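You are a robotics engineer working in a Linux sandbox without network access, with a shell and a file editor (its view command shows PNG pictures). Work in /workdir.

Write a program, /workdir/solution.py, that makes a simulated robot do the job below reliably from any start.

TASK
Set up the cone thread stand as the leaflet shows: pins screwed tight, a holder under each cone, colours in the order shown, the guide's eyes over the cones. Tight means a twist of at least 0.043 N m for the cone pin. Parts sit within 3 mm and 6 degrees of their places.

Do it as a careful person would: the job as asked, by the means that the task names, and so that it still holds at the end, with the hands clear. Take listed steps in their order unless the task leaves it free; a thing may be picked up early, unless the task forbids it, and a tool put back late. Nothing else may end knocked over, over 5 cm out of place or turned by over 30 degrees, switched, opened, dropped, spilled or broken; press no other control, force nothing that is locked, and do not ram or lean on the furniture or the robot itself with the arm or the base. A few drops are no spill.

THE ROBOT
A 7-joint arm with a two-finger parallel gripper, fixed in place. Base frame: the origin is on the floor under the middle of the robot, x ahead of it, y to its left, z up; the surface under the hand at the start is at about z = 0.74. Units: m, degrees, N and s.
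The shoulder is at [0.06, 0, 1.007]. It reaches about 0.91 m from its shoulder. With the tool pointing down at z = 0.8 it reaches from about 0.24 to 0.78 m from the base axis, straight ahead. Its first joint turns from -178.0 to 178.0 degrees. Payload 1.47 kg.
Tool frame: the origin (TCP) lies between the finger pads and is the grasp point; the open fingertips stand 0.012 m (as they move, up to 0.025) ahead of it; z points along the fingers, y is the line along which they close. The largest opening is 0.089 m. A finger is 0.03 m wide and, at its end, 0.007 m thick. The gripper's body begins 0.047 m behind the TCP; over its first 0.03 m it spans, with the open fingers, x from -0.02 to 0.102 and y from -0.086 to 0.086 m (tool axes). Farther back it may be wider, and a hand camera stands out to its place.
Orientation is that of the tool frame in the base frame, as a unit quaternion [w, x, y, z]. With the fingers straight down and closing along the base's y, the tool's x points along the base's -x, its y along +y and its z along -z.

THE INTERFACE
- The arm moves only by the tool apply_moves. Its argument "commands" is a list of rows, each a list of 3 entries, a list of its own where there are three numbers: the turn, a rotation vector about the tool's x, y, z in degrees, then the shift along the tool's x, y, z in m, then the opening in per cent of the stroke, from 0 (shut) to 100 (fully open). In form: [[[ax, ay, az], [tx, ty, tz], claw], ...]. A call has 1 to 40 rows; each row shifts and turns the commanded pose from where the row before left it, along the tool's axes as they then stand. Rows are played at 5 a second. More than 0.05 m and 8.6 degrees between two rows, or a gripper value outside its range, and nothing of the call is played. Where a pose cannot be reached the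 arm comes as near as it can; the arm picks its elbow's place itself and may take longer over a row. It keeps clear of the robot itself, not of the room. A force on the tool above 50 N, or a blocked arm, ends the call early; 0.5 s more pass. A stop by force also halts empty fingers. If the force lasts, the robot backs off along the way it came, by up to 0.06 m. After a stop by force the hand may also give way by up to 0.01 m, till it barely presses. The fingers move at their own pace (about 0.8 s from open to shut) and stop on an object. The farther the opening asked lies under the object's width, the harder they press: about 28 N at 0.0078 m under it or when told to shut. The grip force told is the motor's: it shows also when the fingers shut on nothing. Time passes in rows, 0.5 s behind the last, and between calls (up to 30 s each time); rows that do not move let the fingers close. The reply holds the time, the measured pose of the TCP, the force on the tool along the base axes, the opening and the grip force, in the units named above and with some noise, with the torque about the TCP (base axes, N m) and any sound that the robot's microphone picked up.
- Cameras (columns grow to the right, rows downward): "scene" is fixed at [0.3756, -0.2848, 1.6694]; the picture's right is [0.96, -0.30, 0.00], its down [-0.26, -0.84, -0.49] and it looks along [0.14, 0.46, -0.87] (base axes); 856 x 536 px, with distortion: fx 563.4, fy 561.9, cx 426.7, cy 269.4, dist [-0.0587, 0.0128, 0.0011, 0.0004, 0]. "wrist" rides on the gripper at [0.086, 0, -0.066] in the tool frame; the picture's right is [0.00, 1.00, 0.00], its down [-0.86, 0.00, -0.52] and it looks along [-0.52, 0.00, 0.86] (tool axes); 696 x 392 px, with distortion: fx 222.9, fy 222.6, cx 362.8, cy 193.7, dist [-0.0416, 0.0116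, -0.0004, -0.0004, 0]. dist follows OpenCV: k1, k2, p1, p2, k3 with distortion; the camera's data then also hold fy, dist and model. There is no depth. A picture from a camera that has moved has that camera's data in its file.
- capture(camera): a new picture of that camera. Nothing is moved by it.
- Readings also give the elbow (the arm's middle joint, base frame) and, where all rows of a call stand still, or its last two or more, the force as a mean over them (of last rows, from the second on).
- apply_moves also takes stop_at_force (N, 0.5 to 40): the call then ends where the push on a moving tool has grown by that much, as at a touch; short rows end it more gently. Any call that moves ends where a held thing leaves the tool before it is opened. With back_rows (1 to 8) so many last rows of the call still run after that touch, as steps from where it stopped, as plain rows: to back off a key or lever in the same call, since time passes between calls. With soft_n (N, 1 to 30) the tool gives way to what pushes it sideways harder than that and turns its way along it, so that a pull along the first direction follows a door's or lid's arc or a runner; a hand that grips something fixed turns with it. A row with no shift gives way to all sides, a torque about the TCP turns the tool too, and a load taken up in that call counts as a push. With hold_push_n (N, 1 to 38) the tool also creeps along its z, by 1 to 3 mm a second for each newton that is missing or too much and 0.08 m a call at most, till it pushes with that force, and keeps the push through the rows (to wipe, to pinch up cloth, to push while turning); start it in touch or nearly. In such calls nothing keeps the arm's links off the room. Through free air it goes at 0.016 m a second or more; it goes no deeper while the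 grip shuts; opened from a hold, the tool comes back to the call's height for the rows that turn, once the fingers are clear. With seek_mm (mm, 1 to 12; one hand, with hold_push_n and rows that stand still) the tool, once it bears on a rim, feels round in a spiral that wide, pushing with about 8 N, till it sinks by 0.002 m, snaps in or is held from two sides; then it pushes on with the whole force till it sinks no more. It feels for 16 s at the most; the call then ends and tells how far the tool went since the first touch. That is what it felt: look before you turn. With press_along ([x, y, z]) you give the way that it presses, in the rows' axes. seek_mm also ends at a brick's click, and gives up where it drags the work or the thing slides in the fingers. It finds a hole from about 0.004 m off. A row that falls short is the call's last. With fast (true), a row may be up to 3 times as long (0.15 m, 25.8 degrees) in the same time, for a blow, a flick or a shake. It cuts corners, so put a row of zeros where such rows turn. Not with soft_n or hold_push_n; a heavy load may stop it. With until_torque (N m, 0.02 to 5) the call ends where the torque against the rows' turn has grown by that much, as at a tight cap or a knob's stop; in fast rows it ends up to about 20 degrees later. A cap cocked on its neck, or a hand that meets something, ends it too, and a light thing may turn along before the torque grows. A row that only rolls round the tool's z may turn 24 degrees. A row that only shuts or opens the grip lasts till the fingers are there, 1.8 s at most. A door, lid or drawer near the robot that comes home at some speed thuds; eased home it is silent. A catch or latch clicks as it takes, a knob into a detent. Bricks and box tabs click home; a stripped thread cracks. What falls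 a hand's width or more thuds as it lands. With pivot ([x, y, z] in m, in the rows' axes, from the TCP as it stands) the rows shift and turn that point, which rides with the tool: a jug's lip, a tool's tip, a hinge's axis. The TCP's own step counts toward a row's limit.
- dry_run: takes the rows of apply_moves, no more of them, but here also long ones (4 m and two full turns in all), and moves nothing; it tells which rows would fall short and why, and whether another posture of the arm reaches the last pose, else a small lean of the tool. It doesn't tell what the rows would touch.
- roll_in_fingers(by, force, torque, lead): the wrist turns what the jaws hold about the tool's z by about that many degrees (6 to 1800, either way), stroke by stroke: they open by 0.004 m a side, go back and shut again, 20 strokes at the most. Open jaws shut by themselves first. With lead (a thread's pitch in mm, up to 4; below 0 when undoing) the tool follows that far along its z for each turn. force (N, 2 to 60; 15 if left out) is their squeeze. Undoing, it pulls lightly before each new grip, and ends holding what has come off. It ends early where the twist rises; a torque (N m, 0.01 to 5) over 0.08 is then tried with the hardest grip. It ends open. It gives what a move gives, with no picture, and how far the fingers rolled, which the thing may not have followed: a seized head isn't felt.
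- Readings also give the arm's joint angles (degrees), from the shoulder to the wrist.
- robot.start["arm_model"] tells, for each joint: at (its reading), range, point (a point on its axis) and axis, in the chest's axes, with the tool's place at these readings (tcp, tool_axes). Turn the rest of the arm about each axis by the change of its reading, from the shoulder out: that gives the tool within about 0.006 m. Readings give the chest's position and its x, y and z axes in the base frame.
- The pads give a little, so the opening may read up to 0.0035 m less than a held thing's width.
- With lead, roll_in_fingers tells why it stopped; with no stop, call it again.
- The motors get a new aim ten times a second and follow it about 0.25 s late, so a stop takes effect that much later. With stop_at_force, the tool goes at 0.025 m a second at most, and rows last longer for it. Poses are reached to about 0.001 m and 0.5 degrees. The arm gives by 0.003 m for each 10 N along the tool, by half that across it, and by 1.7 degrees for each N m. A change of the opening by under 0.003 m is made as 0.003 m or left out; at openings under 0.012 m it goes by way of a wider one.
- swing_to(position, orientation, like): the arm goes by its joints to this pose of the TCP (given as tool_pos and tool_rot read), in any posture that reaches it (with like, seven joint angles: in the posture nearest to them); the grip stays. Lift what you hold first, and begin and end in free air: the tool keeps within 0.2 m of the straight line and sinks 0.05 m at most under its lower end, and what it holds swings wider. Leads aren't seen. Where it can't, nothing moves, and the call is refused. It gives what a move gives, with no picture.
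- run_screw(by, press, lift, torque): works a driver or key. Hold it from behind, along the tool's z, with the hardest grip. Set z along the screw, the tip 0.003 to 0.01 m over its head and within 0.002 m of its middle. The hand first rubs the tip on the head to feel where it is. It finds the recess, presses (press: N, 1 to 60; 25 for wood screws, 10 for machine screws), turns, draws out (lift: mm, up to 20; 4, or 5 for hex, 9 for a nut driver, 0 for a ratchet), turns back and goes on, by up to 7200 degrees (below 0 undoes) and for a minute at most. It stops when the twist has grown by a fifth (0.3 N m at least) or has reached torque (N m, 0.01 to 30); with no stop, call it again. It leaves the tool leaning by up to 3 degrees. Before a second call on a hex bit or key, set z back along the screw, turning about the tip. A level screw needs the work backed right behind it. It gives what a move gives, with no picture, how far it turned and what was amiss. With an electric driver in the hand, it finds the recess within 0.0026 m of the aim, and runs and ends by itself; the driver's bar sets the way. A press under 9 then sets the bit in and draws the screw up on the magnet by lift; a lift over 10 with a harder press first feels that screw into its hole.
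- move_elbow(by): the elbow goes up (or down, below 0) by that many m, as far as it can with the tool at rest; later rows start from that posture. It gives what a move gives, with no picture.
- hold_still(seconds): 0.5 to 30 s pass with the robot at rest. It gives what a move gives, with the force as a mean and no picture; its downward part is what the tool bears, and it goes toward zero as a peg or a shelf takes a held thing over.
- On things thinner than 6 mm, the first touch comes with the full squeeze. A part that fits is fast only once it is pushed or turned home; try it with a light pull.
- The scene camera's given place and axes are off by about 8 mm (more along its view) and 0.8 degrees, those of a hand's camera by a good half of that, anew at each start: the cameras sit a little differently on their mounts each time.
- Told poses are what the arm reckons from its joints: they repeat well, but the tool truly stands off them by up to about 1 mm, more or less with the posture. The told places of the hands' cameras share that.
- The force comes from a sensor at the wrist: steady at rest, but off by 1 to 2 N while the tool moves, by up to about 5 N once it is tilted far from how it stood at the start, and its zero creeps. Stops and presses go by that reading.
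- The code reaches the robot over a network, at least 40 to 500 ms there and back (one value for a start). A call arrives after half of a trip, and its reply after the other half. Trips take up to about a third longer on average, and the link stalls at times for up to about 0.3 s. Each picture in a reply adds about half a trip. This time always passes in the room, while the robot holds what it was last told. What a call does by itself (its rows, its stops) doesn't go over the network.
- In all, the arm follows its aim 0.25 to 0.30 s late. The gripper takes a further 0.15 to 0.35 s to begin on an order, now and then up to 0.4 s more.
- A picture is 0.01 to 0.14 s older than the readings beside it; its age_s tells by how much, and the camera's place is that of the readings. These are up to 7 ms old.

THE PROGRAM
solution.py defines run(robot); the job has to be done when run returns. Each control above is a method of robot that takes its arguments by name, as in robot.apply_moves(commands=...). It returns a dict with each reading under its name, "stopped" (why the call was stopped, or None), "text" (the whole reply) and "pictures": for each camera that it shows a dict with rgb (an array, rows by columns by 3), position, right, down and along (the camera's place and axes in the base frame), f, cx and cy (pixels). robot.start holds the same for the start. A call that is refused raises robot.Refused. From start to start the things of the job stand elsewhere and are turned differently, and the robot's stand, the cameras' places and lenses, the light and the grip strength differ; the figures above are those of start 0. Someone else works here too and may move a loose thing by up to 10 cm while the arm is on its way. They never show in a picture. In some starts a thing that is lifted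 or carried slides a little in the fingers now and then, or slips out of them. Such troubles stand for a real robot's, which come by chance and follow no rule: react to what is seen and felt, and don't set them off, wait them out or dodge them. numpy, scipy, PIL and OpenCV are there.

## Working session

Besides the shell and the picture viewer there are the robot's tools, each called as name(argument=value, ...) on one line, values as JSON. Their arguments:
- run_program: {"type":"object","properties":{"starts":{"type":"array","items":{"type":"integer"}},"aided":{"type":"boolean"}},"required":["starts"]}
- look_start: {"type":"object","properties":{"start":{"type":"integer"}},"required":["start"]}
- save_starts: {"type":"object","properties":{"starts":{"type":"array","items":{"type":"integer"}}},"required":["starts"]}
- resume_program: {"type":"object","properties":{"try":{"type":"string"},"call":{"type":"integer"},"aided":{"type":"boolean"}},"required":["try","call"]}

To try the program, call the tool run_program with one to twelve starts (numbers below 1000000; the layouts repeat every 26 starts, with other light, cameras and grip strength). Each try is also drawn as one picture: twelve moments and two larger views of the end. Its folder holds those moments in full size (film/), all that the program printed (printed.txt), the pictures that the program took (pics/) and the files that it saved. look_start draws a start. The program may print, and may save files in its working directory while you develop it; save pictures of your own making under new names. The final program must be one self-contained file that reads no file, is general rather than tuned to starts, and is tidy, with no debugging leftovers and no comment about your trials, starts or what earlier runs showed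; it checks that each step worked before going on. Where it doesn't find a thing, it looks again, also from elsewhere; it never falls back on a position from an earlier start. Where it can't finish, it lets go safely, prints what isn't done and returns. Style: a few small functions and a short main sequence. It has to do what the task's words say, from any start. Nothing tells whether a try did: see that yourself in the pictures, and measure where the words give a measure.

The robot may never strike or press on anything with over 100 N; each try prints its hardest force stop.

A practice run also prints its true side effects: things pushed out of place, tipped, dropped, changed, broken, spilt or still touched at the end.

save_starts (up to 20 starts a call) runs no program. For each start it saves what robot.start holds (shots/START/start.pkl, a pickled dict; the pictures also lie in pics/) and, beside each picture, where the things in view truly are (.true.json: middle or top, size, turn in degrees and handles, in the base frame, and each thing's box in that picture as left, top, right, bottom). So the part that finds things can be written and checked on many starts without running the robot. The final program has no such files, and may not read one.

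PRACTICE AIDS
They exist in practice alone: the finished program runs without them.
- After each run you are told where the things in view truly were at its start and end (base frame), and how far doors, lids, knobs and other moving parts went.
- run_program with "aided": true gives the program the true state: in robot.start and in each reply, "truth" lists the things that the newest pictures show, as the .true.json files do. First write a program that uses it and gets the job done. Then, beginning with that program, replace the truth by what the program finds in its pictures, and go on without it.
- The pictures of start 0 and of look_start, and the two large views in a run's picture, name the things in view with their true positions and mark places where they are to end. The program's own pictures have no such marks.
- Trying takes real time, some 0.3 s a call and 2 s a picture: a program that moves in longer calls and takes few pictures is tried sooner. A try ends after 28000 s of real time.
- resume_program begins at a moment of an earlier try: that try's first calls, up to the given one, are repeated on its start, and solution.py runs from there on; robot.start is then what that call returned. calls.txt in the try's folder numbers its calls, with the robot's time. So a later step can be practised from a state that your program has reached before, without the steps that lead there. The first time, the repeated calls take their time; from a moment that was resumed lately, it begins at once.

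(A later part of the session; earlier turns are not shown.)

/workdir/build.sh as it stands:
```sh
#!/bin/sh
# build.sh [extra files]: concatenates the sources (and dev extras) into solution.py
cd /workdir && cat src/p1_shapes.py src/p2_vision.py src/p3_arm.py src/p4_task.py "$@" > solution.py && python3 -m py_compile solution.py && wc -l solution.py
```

```bash
cd /workdir && cat src/p4*
```

```text
# ---------------------------------------------------------------- choosing grips

TILTS = (0, 15, 30, 45, 60, -15, -30)
RISE = 0.055                                        # how far over a grip the hand stops and looks
ROOM = 0.028                                        # how much wider than a part the fingers open
LYING = {PIN: 90, MAST: 90, HOLDER: 106, CONE: 95}  # how far parts lean when they lie
RIGHTING = {HOLDER: (0, 20, 35), CONE: (0, 8), GUIDE: (0,)}     # the leans from which parts come to stand
THREAD = 0.006                                      # how far a pin is screwed down
TIGHT = 0.043                                       # N m


@dataclass
class Grip:
    turn: float = 0.0                               # of the hand about the part's axis
    tilt: float = 0.0
    level: float = 0.046                            # how far down on the part the fingers reach
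    width: float = PIN_WIDTH                        # of the part there
    opening: float = PIN_WIDTH + ROOM
    skew: float = 0.0                               # the closing fingers turn a square part straight by this
    cost: float = np.inf


def grip_pose(part, grip):
    """The tool pose that takes the part, with the fingertips just clear of what it rests on."""
    across = (part.pose @ frame(yaw=grip.turn))[:3, 1]
    tool = hand((0, 0, 0), bearing(np.cross(across, UP)) + grip.skew, grip.tilt, np.degrees(np.arcsin(across[2])))
    level = grip.level + abs(part.pose[:3, 2] @ tool[:3, :3]) @ [0.015, 0, PAD]
    tool = shifted(tool, apply(part.pose, UP * level)) @ frame(UP * (PAD - finger_reach(grip.width)))
    rise = part.cloud[:, 2].min() + 0.0015 - min(lowest_point(tool, grip.width), lowest_point(tool, grip.opening))
    return shifted(tool, unit(np.cross(across, np.cross(UP, across))) * max(0.0, rise) / norm(across[:2]))


def gripped(part, grip, tool):
    """The part in the tool frame, once the closing fingers have squared and centred it."""
    pose = inv(tool) @ part.pose
    centre, axis, across = apply(pose, UP * grip.level) * [1, 0, 1], unit(pose[:3, 2] * [1, 0, 1]), [0, -1, 0]
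    pose[:3] = np.c_[np.cross(across, axis), across, axis, centre - grip.level * axis]
    return replace(part, pose=pose @ frame(yaw=-grip.turn * (part.kind is GUIDE)))


def well_held(load, grip):
    """Whether the load's axis passes between the pads, and the load keeps clear of the hand's body."""
    axis = apply(load.pose, np.linspace(UP * 0, UP * load.kind.height, 90))
    between = (abs(axis[:, 0]) < 0.0135) & (axis[:, 2] < finger_reach(grip.width) - 0.0015)
    return between.any() and min(solid.gap(load.cloud) for solid in hand_solids(0)[:2] + hand_solids(0)[-2:]) > 0.004


def awkwardness(tilt):
    return (tilt / (35 if tilt > 0 else 22)) ** 2 if -62 < tilt < 80 else np.inf


def grips(part):
    """The ways to take the part, the plainest first."""
    kind, found = part.kind, []
    rolls = {turn: abs((part.pose @ frame(yaw=turn))[2, 1]) for turn in range(0, 360, min(kind.symmetry, 90))}
    holds = list(enumerate(kind.holds.items()))[:1 if part.plumb else None]
    for turn, tilt, (rank, (level, width)), room, skew in product(
            rolls, TILTS, holds, (ROOM, 0.012), (0, -10, 10) if kind is GUIDE else (0,)):
        cost = awkwardness(tilt) + 10 * rolls[turn] + rank + 6 * (room < ROOM) + 0.3 * abs(skew)
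        found += [Grip(turn, tilt, level * MM, width * MM, width * MM + room, skew, cost)] * int(rolls[turn] < 0.72)
    return sorted(found, key=lambda grip: grip.cost)


def best_goal(load, opening, place, room, limit=np.inf):
    """How awkward it is to set the load down at the place (infinite if over limit), and at which of its goals."""
    tools, best = [goal @ inv(load.pose) for goal in place.goals], (np.inf, None)
    for cost, index in sorted((awkwardness(tilt_of(tool)) + 10 * abs(tool[2, 1]), i) for i, tool in enumerate(tools)):
        if cost + 0.5 < limit:
            cost += room.strain(tools[index], place.hover, opening)
            best, limit = ((cost, index), cost) if cost < limit else (best, limit)
    return best


def takings(part, room, limit=np.inf):
    """The grips that are free, the plainest first, each with the load that it gives."""
    for grip in grips(part):
        if grip.cost > limit:
            break
        tool = grip_pose(part, grip)
        grip.cost += room.strain(tool, RISE, grip.opening)
        if grip.cost < limit and well_held(gripped(part, grip, tool), grip):
            yield grip, gripped(part, grip, tool)


def best_grip(ways, place, room, limit=np.inf):
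    """Of the takings, the grip with which the part is best brought to the place; its cost is infinite if over limit."""
    best = Grip()
    for grip, load in ways:
        cost = grip.cost + best_goal(load, grip.opening, place, room, limit - grip.cost)[0]
        best, limit = (replace(grip, cost=cost), cost) if cost < limit else (best, limit)
    return best


def free_spots(part, room):
    """Spots on the bare table near the part that are far from other things."""
    spots = np.stack(np.meshgrid(np.arange(-0.3, 0.9, 0.02), np.arange(-0.6, 0.9, 0.02), TABLE), -1).reshape(-1, 3)
    spots = spots[(room.beyond(spots) < 0) & (support(spots, room.parts) == TABLE)]
    merits = (np.minimum(room.floor.query(spots[:, :2])[0], 0.05 - room.beyond(spots)).clip(0, 0.12)
              - 0.1 * norm(spots - part.middle, axis=1) - 0.2 * abs(norm((spots - SHOULDER)[:, :2], axis=1) - 0.47))
    for _ in range(5):
        spot = spots[np.argmax(merits)]
        merits[norm(spots - spot, axis=1) < 0.07] = -1
        yield spot


def resting(kind, spot, leans, room):
    """The poses with these leans in which a part of the kind has room at the spot, grouped by their heading."""
    for lean, yaw in product(leans, range(0, 360, 30)):
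        points = apply(frame((0, 0, 0), yaw, lean), kind.cloud)
        shift = spot - [*points.mean(0)[:2], points[:, 2].min()]
        if room.floor.query((points + shift)[:, :2])[0].min() > 0.015 and room.beyond(points + shift).max() < 0.02:
            yield [frame(shift, yaw, lean) @ frame(yaw=turn) for turn in ((0, 180) if lean else (0,))]


def stopovers(part, place, room):
    """Places on the table where the part may be stood or laid, each with the place to aim for from there, if any."""
    kind, spots = part.kind, list(free_spots(part, room))
    if kind in (HOLDER, CONE):
        stands = [Place(sum(resting(kind, spot, RIGHTING[kind], room), [])) for spot in spots]
        yield from ((stand, None) for stand in stands)
    for index, spot in enumerate(spots):
        for poses in resting(kind, spot, RIGHTING[kind] if kind is GUIDE else [LYING[kind]], room):
            yield Place(poses), stands[index] if kind in (HOLDER, CONE) else place


def next_leg(part, place, room):
    """The grip and the place for the part's next move: its seat, or on the way there a place on the table."""
    ways, best, limit = list(takings(part, room, 5 if part.plumb else np.inf)), None, np.inf
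    if part.plumb or part.kind in (PIN, MAST):
        grip = best_grip(ways, place, room)
        if grip.cost == np.inf:
            ways = list(takings(part, room))
            grip = best_grip(ways, place, room)
        if grip.cost < np.inf:
            return grip, place
    for stop, onward in stopovers(part, place, room):
        grip = best_grip(ways, stop, room, limit - 20 * bool(onward))
        cost = grip.cost + 20 * bool(onward)
        if onward and cost < limit:
            there = replace(part, pose=stop.goals[0])
            cost += best_grip(takings(there, room, min(8, limit - cost)), onward, room, limit - cost).cost
        best, limit = ((grip, stop), cost) if cost < limit else (best, limit)
    if not best:
        raise Trouble(f"there is no way to take the {part}")
    return best


def best_stroke(pin, room):
    """The grip that begins the widest stroke with which the hand can screw the pin, and that stroke's span."""
    turns, strokes = azimuth(pin.position) - bearing(pin.pose[:3, 0]) + np.arange(140, -141, -10), []

    def free(grip):
        tool = grip_pose(pin, grip)
        return min(spare_reach(tool), room.clearance(tool, grip.opening)) > 0.01

    for tilt in (0, 8, 15, 22, 30):
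        for fits, run in groupby([Grip(turn, tilt) for turn in turns], free):
            run = list(run)
            while fits and run and room.strain(grip_pose(pin, run[0]), RISE, run[0].opening) == np.inf:
                run.pop(0)
            if fits and len(run) > 3:
                strokes.append((run[0], run[0].turn - run[-1].turn))
    if not strokes:
        raise Trouble("there is no room to turn the pin")
    return max(strokes, key=lambda stroke: stroke[1] * (1 if stroke[0].tilt else 2) - 2 * stroke[0].tilt)


# ---------------------------------------------------------------- knowing where the parts are

def round_shoulder(around, radius, height=0.0):
    return np.r_[SHOULDER[:2] + radius * frame(yaw=around)[:2, 0], TABLE + height]


class Bench:
    """The arm, and what it knows of the parts."""

    def __init__(self, robot):
        self.arm, self.mount = Arm(robot), np.eye(4)
        self.bare = np.eye(3, 2) * MM               # the corners of the table that is known to be bare
        self.held = self.load = self.grip = None    # the part in the fingers, its copy in the tool frame, its grip
        unknown = frame(round_shoulder(30, 0.5))
        self.base, rack = Part(BASE, unknown, lost=True), Part(RACK, unknown, lost=True)
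        self.parts = [self.base, rack] + [Part(CONE, unknown, colour, lost=True) for colour in COLOURS]
        self.parts += [Part(kind, unknown, lost=True) for kind in (HOLDER, HOLDER, HOLDER, GUIDE)]
        for kind, at in zip((PIN, PIN, PIN, MAST), RACK_PINS + [RACK_MAST]):
            seat = seat_in(rack, at, kind)
            self.parts.append(Part(kind, seat.goals[0], carrier=rack, seats=[seat]))

    def others(self, *parts):
        return [part for part in self.parts if part not in parts and not (part.carrier or part).lost]

    def room(self, *without):
        return Room(self.others(*without), self.bare)

    def look(self):
        picture = self.arm.robot.capture(camera="wrist")["pictures"]["wrist"]
        return View(picture, self.arm.tool, self.arm.opening, self.mount)

    def go(self, poses, step=0.045, **options):
        """Goes through the poses, minding the load; returns why it was stopped, if so."""
        stopped = self.arm.follow(poses, step, **options)
        if self.held and ("left the tool" in (stopped or "") or self.arm.opening < self.grip.width - 0.007):
            part = self.held
            part.pose = self.arm.tool @ self.load.pose
            self.let_go()
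            raise Trouble(f"the {part} slipped out")
        return stopped

    def let_go(self):
        """Opens the fingers and draws them off."""
        self.held = self.load = None
        self.arm.grip(self.grip.opening)
        self.go([shifted(self.arm.tool, UP * RISE)])

    def travel(self, tool, opening=STROKE):
        """Goes to the pose; empty fingers take the opening on the way."""
        arm = self.arm
        if not self.held:
            arm.claw = 100 * opening / STROKE
        for last in (False, True):
            near = close(arm.tool, tool, 0.012, 8)
            way = [tool] if near else self.room().route(arm.tool, tool, max(arm.opening, opening * (not self.held)), self.load)
            if arm.can_follow(way) and not self.go(way) and close(arm.tool, tool, 0.008, 3) and not arm.flipped:
                return arm.raise_elbow()
            if not last:
                self.untangle(azimuth(tool[:3, 3]))
        raise Trouble("the hand didn't get to its place")

    def lift(self):
        """Raises the hand over all that stands on the table."""
        self.go([within_reach(shifted(self.arm.tool, UP * max(0.0, ALOFT - lowest_point(self.arm.tool, 0, self.load))))])

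    def untangle(self, around):
        """Brings the arm into its plain posture, high over the table."""
        self.lift()
        tool = hand(round_shoulder(around, 0.45), around)
        self.arm.swing(shifted(tool, UP * (ALOFT + 0.05 - lowest_point(tool, 0, self.load))))

    def circle(self, spot, height=0.245):
        """Four pictures from all round a spot."""
        above, views = within_reach(hand([*spot[:2], TABLE + height], 0))[:3, 3], []
        for turn in np.array([-135, -45, 45, 135]) * (1 if wrap(heading_of(self.arm.tool) - azimuth(above)) < 0 else -1):
            self.travel(hand(above, azimuth(above) + turn))
            views.append(self.look())
        return views

    def survey(self):
        """Finds the base, works out from it how the camera sits, and then finds the other parts."""
        arm, views, slabs = self.arm, [], []
        self.lift()
        for radius in (0.52, 0.42, 0.6):
            for around in sorted(range(-25, 90, 27), reverse=bool(azimuth(arm.tool[:3, 3]) > 30)) * (not slabs):
                (self.travel if views else arm.swing)(hand(round_shoulder(around, radius, 0.32), around, 28))
                views.append(self.look())
            slabs = slabs or locate(SLAB, views[-5:])
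        if slabs:
            views += self.circle(slabs[0].position)
            calibrate(views[-4:], slabs[0], [], (20, 14, 10, 6, 4, 3))
            self.review(views[-4:], [BASE])
        if self.base.lost:
            raise Trouble("the base wasn't found")
        self.mount = calibrate(views, self.base, [], (6, 4, 3, 2))
        self.review(views, [RACK, CONE, HOLDER, GUIDE])
        self.mount = calibrate(views, self.base, self.others(self.base), (3, 2))

    def update(self, part, pose):
        """Takes the part's new pose; what stands in it goes with it, and the table under it is bare."""
        for other in self.parts:
            if other.carrier is part:
                other.pose = pose @ inv(part.pose) @ other.pose
        part.pose, part.lost = pose, False
        points = np.vstack([self.bare[norm(self.bare, axis=1) > 0.01], part.cloud[:, :2]])
        self.bare = points[ConvexHull(points).vertices]

    def review(self, views, kinds=(CONE, HOLDER, GUIDE)):
        """Takes from the pictures the places of standing parts that were lost or have been moved."""
        for kind in kinds:
            loose = [part for part in self.parts if part.kind is kind and not part.carrier and part is not self.held]
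            others = self.others(*loose, *[part for part in self.parts if part.carrier in loose])
            found = locate(FULL_RACK if kind is RACK else kind, views, others) if loose else []
            found = [seen for seen in found if seen.score > 0.25 and support(seen.position[None], others) == TABLE]

            def shift(part, seen):
                return 0.02 if part.lost else norm(part.position - seen.position)

            for seen in sorted(found, key=lambda seen: min(shift(part, seen) for part in loose) >= 0.02):
                part = min(loose, key=lambda part: shift(part, seen) + (part.colour != seen.colour), default=None)
                if part and part.colour == seen.colour and shift(part, seen) < 0.13:
                    loose.remove(part)
                    self.update(part, seen.pose)

    def confirm(self, part, view, slack=5):
        """Takes the part's place from the picture; it is lost if the picture doesn't show it about where it should be."""
        held = [replace(self.load, pose=view.tool @ self.load.pose)] if self.held else []
        seen = sighted(view, part, self.others(part) + held, slack)
        if seen.score < CLEAR:
            part.lost = True
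            raise Trouble(f"the {part} isn't where it was")
        self.update(part, seen.pose)

    def scan(self, part, spot):
        """The lost part as it is likeliest seen from all round a spot."""
        views, room = self.circle(spot, max(0.245, part.kind.height + 0.09)), self.room()
        self.review(views, [BASE, RACK, CONE, HOLDER, GUIDE])
        if part.kind in (BASE, RACK) or (part.kind in (CONE, HOLDER) and not part.lost):
            return replace(part, score=float(not part.lost))
        return locate_fallen(part, views, self.others(part), lambda places: (6 * room.beyond(places)).clip(0, 0.5)
                             + norm((places - spot)[:, :2], axis=1))

    def search(self, part):
        """Looks for a lost part: from here, from all round where it was last, and then all over the table."""
        if part.kind in (CONE, HOLDER):
            self.review([self.look()], [part.kind])
        spots = np.array([round_shoulder(*polar) for polar in product(range(-30, 100, 30), (0.4, 0.62))])
        spots = sorted(spots[self.room().beyond(spots) < 0.12], key=lambda spot: norm(spot - part.middle))
        best = replace(part, score=float(not part.lost))
        for spot in [part.middle] + spots:
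            if best.score < SURE:
                found = self.scan(part, spot)
                if part.lost and found.score > FAINT and norm((found.middle - spot)[:2]) > 0.12:
                    found = self.scan(part, found.middle)
                best = max(best, found, key=lambda fit: fit.score)
        if best.score < FAINT:
            raise Trouble(f"the {part} wasn't found")
        self.update(part, best.pose)
        for seat in part.seats:
            if any(close(best.pose, goal, 0.005, 9) for goal in seat.goals):
                part.pose, part.carrier = seat.goals[0], seat.carrier


# ---------------------------------------------------------------- handling the parts

class Fitter(Bench):
    """Takes parts and seats them."""

    def reach_round(self, part, grip):
        """Brings the open fingers down round the part, looking at it on the way."""
        planned, self.grip = grip_pose(part, grip), grip
        self.travel(shifted(planned, UP * RISE), grip.opening)
        view, standing = self.look(), part.plumb and part.kind.name in LOOKS and not part.carrier
        self.review([view])
        if standing or part.carrier:
            self.confirm(part.carrier or part, view)
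        tool = grip_pose(part, grip)
        if not close(tool, planned, 0.01, 6) or self.room(part).clearance(tool, grip.opening, above=tool[2, 3]) < 0:
            raise Trouble(f"the {part} or its neighbour has been moved")
        self.go([shifted(tool, UP * (RISE - 0.005))])
        self.go([tool], stop_at_force=8)
        if standing:
            self.confirm(part, self.look(), 2)
        if not close(self.arm.tool, grip_pose(part, grip), 0.004, 4):
            part.lost = not part.carrier
            self.let_go()
            raise Trouble(f"the fingers didn't get round the {part}")

    def pinch(self, part):
        """Shuts the fingers on the part."""
        self.arm.grip(0)
        if not -0.005 < self.arm.opening - self.grip.width < 0.016:
            part.lost, part.carrier = True, None
            self.let_go()
            raise Trouble(f"the fingers missed the {part}")

    def take(self, part, grip):
        self.reach_round(part, grip)
        self.pinch(part)
        self.held, self.load = part, gripped(part, grip, self.arm.tool)
        part.lost, part.carrier = True, None
        self.go([shifted(self.arm.tool, UP * 0.03)], 0.015)

    def check_load(self, view):
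        """Takes from the picture how the part now sits in the fingers, where it may have slid or turned."""
        held, others = replace(self.load, pose=view.tool @ self.load.pose), self.others()
        pads = frame(apply(view.tool, UP * (finger_reach(view.opening) - PAD)), heading_of(view.tool))
        fits = [refine([view], held, (1, 1, 0, 0, 0, 0), others, pads, reaches=(4, 3, 2, 2))]
        for drop, pitch in product((0, 6, 12), (0, -6, 6)):
            slid = replace(held, pose=pads @ frame(-UP * drop * MM, 0, pitch) @ inv(pads) @ held.pose)
            fits.append(refine([view], slid, (3, 1, 4, 0, 4, 0), others, pads))
        scores = [agreement(view, fit, others) + 0.2 * (fit is fits[0]) for fit in fits]
        if max(scores) > CLEAR + 0.2:
            self.load.pose = inv(view.tool) @ fits[np.argmax(scores)].pose

    def aim(self, place):
        """Holds the load over the place; returns the pose in which it will stand there."""
        _, best = best_goal(self.load, self.grip.opening, place, self.room())
        for _ in range(0 if best is None else 4):
            tool = place.goals[best] @ inv(self.load.pose)
            if self.room().strain(tool, place.hover, self.grip.opening) == np.inf:
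                break
            self.travel(shifted(tool, UP * place.hover))
            view = self.look()
            self.check_load(view)
            if place.carrier and tilt_of(tool) > -35:   # else the camera sees it edge on
                self.confirm(place.carrier, view)
            if close(place.goals[best] @ inv(self.load.pose), tool, 0.005, 3):
                return place.goals[best]
        raise Trouble(f"the {self.held} couldn't be lined up")

    def lower(self, tool, start):
        """Lowers the load from start over the pose till it bears; returns how high over the pose the tool then is."""
        arm = self.arm
        self.go([shifted(arm.tool, UP * max(0.0, tool[2, 3] + start - arm.tool[2, 3])), shifted(tool, UP * start)], 0.015)
        if not self.go([shifted(tool, UP * (start - 0.003))], stop_at_force=4):
            self.go([shifted(tool, -UP * 0.008)], 0.003, stop_at_force=4)
        return arm.tool[2, 3] - tool[2, 3]

    def seat(self, tool, place):
        """Lowers the load into its seat by touch, trying round about where it bears too early."""
        arm, depth, start = self.arm, place.depth, place.hover
        if self.held.kind is PIN:                   # its hole is shallow, so the rim's height is felt first
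            beside = unit((SHOULDER - tool[:3, 3]) * [1, 1, 0]) * 0.006
            tool, start = shifted(tool, UP * (self.lower(shifted(tool, beside), start) - depth)), depth + 0.007
        for offset in [(0, 0, 0)] + ring(0.002, 0, 6):
            if self.lower(shifted(tool, offset), start) > min(depth / 2, 0.003):
                arm.play(arm.still(5), hold_push_n=8, seek_mm=2, press_along=(-UP @ arm.tool[:3, :3]).tolist())
            if arm.tool[2, 3] - tool[2, 3] < depth / 2:
                return
            start = arm.tool[2, 3] - tool[2, 3] + 0.007
        self.go([shifted(tool, UP * place.hover)], 0.015)
        raise Trouble(f"the {self.held} didn't go in")

    def set_down(self, place):
        """Sets the load down at the place and lets it go; it counts as lost till it is seen there."""
        part, goal = self.held, self.aim(place)
        if place.carrier:
            self.seat(goal @ inv(self.load.pose), place)
        else:
            self.lower(goal @ inv(self.load.pose), place.hover)
        part.pose = goal
        self.let_go()
        if place.carrier and (part.kind is PIN or self.sits(part)):
            part.lost, part.carrier = False, place.carrier

    def sits(self, part):
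        """Whether a picture shows the part at its place on the base."""
        view = self.look()
        seen = refine([view], part, (1, 1, 3, 1, 1, 2 * part.kind.square), self.others())
        down = seen.position[2] - part.position[2] < 0.0035
        return down and close(seen.pose, part.pose, 0.008, 5) and agreement(view, seen, self.others()) > CLEAR

    def put_aside(self):
        """Sets the load down on the table."""
        room = self.room()
        stops = [(best_goal(self.load, self.grip.opening, stop, room)[0] + 20 * bool(onward), stop)
                 for stop, onward in stopovers(self.held, None, room)]
        self.set_down(min(stops, key=lambda stop: stop[0], default=(0, Place([])))[1])

    def stroke(self, pin, angle, tilt, steps=1):
        """Grips the pin, turns it and goes back with the fingers open; returns the twist after each step."""
        arm, twists = self.arm, []
        idle = arm.twist(pin.position)
        self.pinch(pin)
        for _ in range(steps):
            arm.wind(angle / steps, tilt)
            twists.append(arm.twist(pin.position))
        arm.grip(PIN_WIDTH + 0.014)
        idle = (idle + arm.twist(pin.position)) / 2
        arm.wind(-angle, tilt)
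        return np.array(twists) - idle

    def screw(self, pin):
        """Runs the pin down its thread, then tightens it in short strokes till the fingers slip on it."""
        grip, span = best_stroke(pin, self.room(pin))
        self.reach_round(pin, grip)
        start, left, firm = grip_pose(pin, grip), 360 * THREAD / PITCH - 120, []
        while left > -900 and not (len(firm) > 1 and max(firm) > 1.2 * TIGHT):
            if not close(self.arm.tool, start, 0.0015, 2):
                self.go([start])
            angle = min(span, max(left, 50))
            twists = self.stroke(pin, angle, grip.tilt, 1 if left > 0 else 5)
            if left <= 0 and np.median(twists) > 0.6 * TIGHT:
                firm.append(max(twists))
            left -= angle
        self.let_go()
        if left <= -900:
            raise Trouble("the pin didn't get tight")
        pin.pose = shifted(pin.pose, -UP * THREAD)

    def advance(self, part, place):
        """Does the next thing that the part needs; returns whether it is then fitted."""
        for needed in (self.base, part.carrier or part):
            if needed.lost and needed is not self.held:
                self.search(needed)
        if part.carrier is self.base:
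            if part.kind is PIN:
                self.screw(part)
            return True
        if not self.held:
            grip, place = next_leg(part, place, self.room(part))
            self.take(part, grip)
        self.set_down(place)
        return False

    def effort(self, part, place):
        room = self.room(part)
        return np.inf if (part.carrier or part).lost else best_grip(takings(part, room, 5), place, room).cost

    def fit(self, kind, at, colour=""):
        """Seats a part of the kind at a place of the base, taking it up again wherever it gets to."""
        place, misses = seat_in(self.base, at, kind), 0
        part = min((part for part in self.parts if (part.kind, part.colour) == (kind, colour)
                    and part.carrier is not self.base), key=lambda part: self.effort(part, place))
        part.seats.append(place)
        for _ in range(14):
            try:
                if self.held and misses > 1:
                    self.put_aside()
                if self.advance(part, place):
                    return
            except Trouble as trouble:
                print(f"Trying again, as {trouble}.")
                misses = misses + 1 if self.held else 0
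        raise Trouble(f"the {part} couldn't be fitted")

    def withdraw(self):
        """Sets down what the hand still holds, and lifts it clear."""
        if self.held:
            try:
                self.put_aside()
            except Trouble:
                if self.held:
                    self.go([shifted(self.arm.tool, -UP * 0.25)], stop_at_force=4)
                    self.let_go()
        self.lift()


STEPS = ([(PIN, at) for at in HOLES] + [(HOLDER, at) for at in HOLES]
         + [(CONE, at, colour) for at, colour in zip(HOLES, COLOURS)] + [(MAST, SOCKET), (GUIDE, SOCKET)])


def run(robot):
    fitter, steps = Fitter(robot), list(STEPS)
    try:
        fitter.survey()
        while steps:
            fitter.fit(*steps[0])
            steps.pop(0)
    except (Trouble, robot.Refused) as trouble:
        print(f"Stopped, as {trouble}. Not fitted:", ", ".join(" ".join([*colour, kind.name]) for kind, _, *colour in steps))
    fitter.withdraw()
```

```bash
cd /workdir && cat dev/hook.py dev/e_drop.py lg.sh dev/ed.py
```

```text
# DEV HOOKS
import pickle as _pk, time as _tm, traceback as _tb
np.set_printoptions(precision=1,suppress=True,linewidth=250)
_L=open('log.txt','w');_looks=[];_S={'d':0,'b':None,'n':0,'ags':[]}
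def _log(*a):
    b=_S['b'];print(f"{b.arm.state['t'] if b else 0:6.1f} #{_S['n']}"+' '*_S['d'],*a,file=_L);_L.flush()
def _ps(p): return f"{p[:3,3]*1e3} h{heading_of(p):.1f} t{tilt_of(p):.1f}"+(f' r{roll_of(p):.0f}' if abs(p[2,1])>.05 else '')
def _pt(p): return f"{p.colour}{p.kind.name}{p.position*1e3} y{bearing(p.pose[:3,0]):.1f} up{np.degrees(np.arccos(np.clip(p.pose[2,2],-1,1))):.0f}"+(' LOST' if p.lost else '')
def _f(a):
    if isinstance(a,Part):return _pt(a)
    if isinstance(a,Place):return 'nowhere' if not a.poses else f"place{a.goals[0][:3,3]*1e3}{'' if a.carrier else ' table up%.0f y%.0f'%(np.degrees(np.arccos(np.clip(a.poses[0][2,2],-1,1))),bearing(np.cross(a.poses[0][:3,1],UP)))}"
    if isinstance(a,Grip):return f"grip(turn{a.turn:.0f} t{a.tilt} L{a.level*1e3:.0f} o{a.opening*1e3:.0f} s{a.skew} c{a.cost:.1f})"
    if isinstance(a,np.ndarray):return _ps(a) if a.shape==(4,4) else str(a*1e3) if a.shape==(3,) else '.'
    return a.name if isinstance(a,Kind) else f'{a:.3f}' if isinstance(a,float) else str(a) if isinstance(a,(int,str,tuple,bool,np.bool_,np.integer)) else '.'
def _pl(P): return [(p.kind.name,p.pose.copy(),p.colour,p.carrier and p.carrier.kind.name) for p in P]
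class _R:
    def __init__(s,r): s.r=r;s.start=r.start;s.Refused=r.Refused
    def __getattr__(s,n):
        def call(**k):
            try:a=getattr(s.r,n)(**k)
            except s.Refused as e:
                _log('!! REFUSED',n,str(e)[:200]);raise
            _S['n']+=1
            if n=='dry_run' and a.get('would fall short'):_log('!! DRY',a['text'][:230])
            if n=='capture':
                b=_S['b'];_looks.append(dict(n=_S['n'],tool=b.arm.tool,opening=b.arm.opening,mount=b.mount,truth=a.get('truth'),load=b.load and (b.load.kind.name,b.load.pose.copy()),parts=_pl(b.parts),lost=[p.lost for p in b.parts],bare=b.bare.copy(),camera=k['camera']))
                _pk.dump(_looks,open('looks.pkl','wb'))
            elif 'tool_pos' in a:
                p=frame(a['tool_pos']);p[:3,:3]=Rotation.from_quat(np.roll(a['tool_rot'],-1)).as_matrix()
                o={q:v for q,v in k.items() if q in('stop_at_force','seek_mm','until_torque','by','soft_n')}
                ex={q:v for q,v in a.items() if q not in s.start and q not in('pictures','truth','text') and 'mean' not in q and 'joints allow' not in q}
                _log('  .',n[:5],len(k.get('commands',[])),o or '',_ps(p),'F',np.array(a['ft_force']),f"M{a['moment'][2]:.3f} w{a['grip_width']*1e3:.1f} g{a['finger_force']:.0f} J"+','.join('%.0f'%j for j in a['joint angles'])+f" e{norm(a['elbow']-posture(p)[1])*1e3:.0f}",a['stopped'] or '',ex or '')
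            return a
        return call
def _wrap(owner,name):
    f=owner[name] if isinstance(owner,dict) else getattr(owner,name)
    def g(*a,**k):
        if name=='search':_S.setdefault('tr',[]).append((_S['n'],'search '+a[1].kind.name))
        _log(name,*[_f(x) for x in a if not isinstance(x,(Bench,View,Room))]);_S['d']+=1;t=_tm.process_time()
        try:
            b=_S['b'];l0=b.load and b.load.pose.copy();P0=[(p.pose.copy(),p.lost) for p in b.parts]
            r=f(*a,**k)
            if name in('check_load',):
                w=b.arm.tool@b.load.pose;w0=b.arm.tool@l0
                _log('-> load moved',(w[:3,3]-w0[:3,3])*1e3,f'lean {np.degrees(np.arccos(min(1,w[2,2]))):.1f} y{b.load.position[1]*1e3:.1f}',_S['ags'][-10:],[(t['centre'],t['foot_top_z'],t['tilt']) for t in _looks[-1]['truth'] or [] if norm(np.array(t['centre'][:2])-apply(w,UP*b.load.kind.height/2)[:2])<.04 and b.load.kind.name in t['name'].split()[-1] and abs(t['centre'][2]-apply(w,UP*b.load.kind.height/2)[2])<.03],'est mid',apply(w,UP*b.load.kind.height/2)*1e3)
            elif name=='stroke':_log('->',(r*100).round())
            elif name=='lower':_log(f'-> {r*1e3:.1f}')
            elif name=='survey':_log('-> mount',b.mount[:3,3]*1e3,'; '.join(_pt(p) for p in b.parts))
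            elif name=='review':_log('->',[_pt(p)+f' by {norm(p.position-q[:3,3])*1e3:.0f}' for p,(q,l) in zip(b.parts,P0) if not p.carrier and (l!=p.lost or norm(p.position-q[:3,3])>.003)],f'cpu{_tm.process_time()-t:.1f}')
            elif name=='sits':_log('->',r,_S['ag'],_pt(_S['ref']))
            elif name=='confirm':_log('->',_pt(a[1]),_S.get('ag'))
            elif name in('scan','locate_fallen'):_log('->',_pt(r),f'score {r.score:.2f} mid',r.middle*1e3,[(t['centre'],t['tilt']) for t in _looks[-1]['truth'] or [] if r.kind.name in t['name'].split()[-1] and norm(t['centre']-r.middle)<.1],f'cpu{_tm.process_time()-t:.1f}')
            elif name=='search':_log('->',_pt(a[1]),a[1].carrier)
            elif r is not None:_log('->',_f(r) if not isinstance(r,(list,tuple)) else [_f(x) for x in r][:4],f'cpu{_tm.process_time()-t:.1f}')
            return r
        except Trouble as e:
            if not getattr(e,'shown',0):_log('!! TROUBLE',e,_S.get('ag'));e.shown=1;_S.setdefault('tr',[]).append((_S['n'],str(e)))
            raise
        finally:_S['d']-=1
    owner.__setitem__(name,g) if isinstance(owner,dict) else setattr(owner,name,g)
for _c in (Bench,Fitter):
  for _n in list(vars(_c)):
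    if _n[0]!='_' and callable(getattr(_c,_n)) and _n not in('others','room','look','update','travel','go','advance','lift','effort','pinch','circle'):_wrap(_c,_n)
for _n in('next_leg','best_stroke'):_wrap(globals(),_n)
_ag=agreement
def agreement(*a):
    r=_ag(*a);_S['ag']=round(float(r),2);_S['ref']=a[1];_S['ags']=_S['ags'][-20:]+[_S['ag']];return r
_init=Bench.__init__
def _i(s,r): _init(s,r);_S['b']=s
Bench.__init__=_i
_run=run
def run(robot):
    t=_tm.process_time()
    try:_run(_R(robot))
    except Exception as e:
        _log(_tb.format_exc() if not isinstance(e,Trouble) else 'END '+repr(e));print('EXC',repr(e)[:100]);robot.hold_still(seconds=2);_S['b'].look()
    print('cpu',round(_tm.process_time()-t),'troubles',_S.get('tr',[]))

# DEV: drops every part once
_rng=np.random.default_rng(SEED if 'SEED' in globals() else 1);_dropped=set();_trav=Bench.travel
_KINDS=DROPS if 'DROPS' in globals() else ('pin','holder','cone','mast','guide')
def _travel(s,tool,opening=STROKE):
    if s.held and id(s.held) not in _dropped and s.held.kind.name in _KINDS:
        _dropped.add(id(s.held));arm=s.arm;kind=s.held.kind
        way=s.room().route(arm.tool,tool,arm.opening,s.load);k=int(_rng.uniform(.15,.85)*len(way))
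        if kind in(HOLDER,CONE) and _rng.random()<(LIE if 'LIE' in globals() else .6):
            spot=next(free_spots(s.held,s.room()));way=None
            for h in _rng.permutation(12)*30:
                t=hand(spot+UP*(.06 if kind is HOLDER else .075),h,62 if kind is HOLDER else 50)
                if s.room().strain(t,.05,.08)<8:way=s.room().route(arm.tool,t,arm.opening,s.load);break
            if way:
                s.go(way);_log('DROP tilted');arm.grip(.085);arm.follow([shifted(arm.tool,UP*.06)]);arm.grip(0);s.go([])
        if way:
            s.go(way[:k]);_log('DROP at',k,'of',len(way),'height',round((apply(arm.tool,s.load.cloud)[:,2].min()-TABLE)*1e3))
            arm.claw=100*(s.grip.width+.012)/STROKE;arm.follow(way[k:k+1]);arm.follow([shifted(arm.tool,UP*.03)]);arm.grip(0);s.go([])
    _trav(s,tool,opening)
Bench.travel=_travel
#!/bin/sh
# lg.sh run fromcall tocall : compact log
sed -E 's/\{"joints allow[^}]*\}//; s/stopped in row ([0-9]+): the force on the tool changed.*/FORCE@\1/; s/stopped in row ([0-9]+): the torque grew.*/TORQUE@\1/; s/ +/ /g; s/stop_at_force/saf/; s/until_torque/ut/; s/ up0//; s/\. apply/./' /workdir/runs/$1/log.txt | awk -v a=$2 -v b=$3 '{n=substr($2,2)+0; if($2 !~ /^#/) n=l; l=n; if(n>=a&&n<=b) print}' | cut -c1-${4:-190}
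def edit(p,*pairs):
    p='/workdir/'+p;s=open(p).read()
    for a,b in pairs:
        assert s.count(a)==1,(p,a,s.count(a))
        s=s.replace(a,b)
    open(p,'w').write(s)
P1,P2,P3,P4='src/p1_shapes.py','src/p2_vision.py','src/p3_arm.py','src/p4_task.py'
```

```bash
cd /workdir && cp -r src tmp/src_ctx5_a && ./build.sh dev/hook.py dev/e_drop.py
```

```text
1548 solution.py
```

run_program(starts=[6], aided=true)

```text
start 6: the program ran to its end; ended at 2186 s after 934 calls; force stops 0; side effects: none; picture: runs/026_start6/film.png
truly, at the start (base frame, m): cone stand base middle [0.261, 0.448, 0.764], turned 39.0 degrees; cone holder middle [0.523, 0.316, 0.757], turned -96.0 degrees; thread cone middle [0.418, 0.364, 0.79], turned 123.0 degrees; cone holder middle [0.328, 0.3, 0.757], turned 155.0 degrees; thread cone middle [0.388, 0.211, 0.79], turned -12.0 degrees; cone holder middle [0.419, 0.597, 0.757], turned -138.0 degrees; thread cone middle [0.566, 0.399, 0.79], turned 33.0 degrees; square mast middle [0.23, 0.619, 0.834], turned -45.0 degrees; thread guide middle [0.094, 0.639, 0.753], turned 18.0 degrees; cone pin middle [0.131, 0.52, 0.784], turned -45.0 degrees; cone pin middle [0.163, 0.552, 0.784], turned -45.0 degrees; cone pin middle [0.194, 0.583, 0.784], turned -45.0 degrees; binding pack middle [-0.117, 0.711, 0.748], turned 39.0 degrees; address label middle [0.03, 0.851, 0.815], turned -45.0 degrees
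truly, at the end (base frame, m): cone stand base middle [0.262, 0.448, 0.764], turned 39.0 degrees; cone holder middle [0.274, 0.433, 0.775], turned -10.0 degrees; thread cone middle [0.211, 0.382, 0.812], turned 39.0 degrees; cone holder middle [0.212, 0.383, 0.775], turned 141.0 degrees; thread cone middle [0.274, 0.434, 0.812], turned 153.0 degrees; cone holder middle [0.336, 0.484, 0.775], turned 167.0 degrees; thread cone middle [0.335, 0.485, 0.812], turned 14.0 degrees; square mast middle [0.235, 0.479, 0.848], turned -51.0 degrees; thread guide middle [0.252, 0.459, 0.93], turned 39.0 degrees; cone pin middle [0.274, 0.433, 0.79], turned -64.0 degrees; cone pin middle [0.335, 0.484, 0.79], turned -32.0 degrees; cone stand leaflet middle [0.539, 0.691, 0.873], turned -44.0 degrees
truly, parts that move: pink mailer right inner wall turns from 90 (shut) to 0 (open) degrees: 0 at the start, 0 to 0 on the way, 0 at the end
Trying again, as the pin slipped out.
Trying again, as the pin slipped out.
Trying again, as the pin slipped out.
Trying again, as the holder slipped out.
Trying again, as the cream cone slipped out.
Trying again, as the purple cone slipped out.
Trying again, as the orange cone slipped out.
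Trying again, as the mast slipped out.
Trying again, as the guide slipped out.
cpu 306 troubles [(43, 'the pin slipped out'), (43, 'search pin'), (168, 'the pin slipped out'), (168, 'search pin'), (274, 'the pin slipped out'), (274, 'search pin'), (446, 'the holder slipped out'), (446, 'search holder'), (476, 'search holder'), (512, 'the cream cone slipped out'), (512, 'search cone'), (542, 'search cone'), (575, 'the purple cone slipped out'), (575, 'search cone'), (603, 'search cone'), (636, 'the orange cone slipped out'), (636, 'search cone'), (665, 'search cone'), (697, 'the mast slipped out'), (697, 'search mast'), (861, 'the guide slipped out'), (861, 'search guide'), (888, 'search guide')]
```

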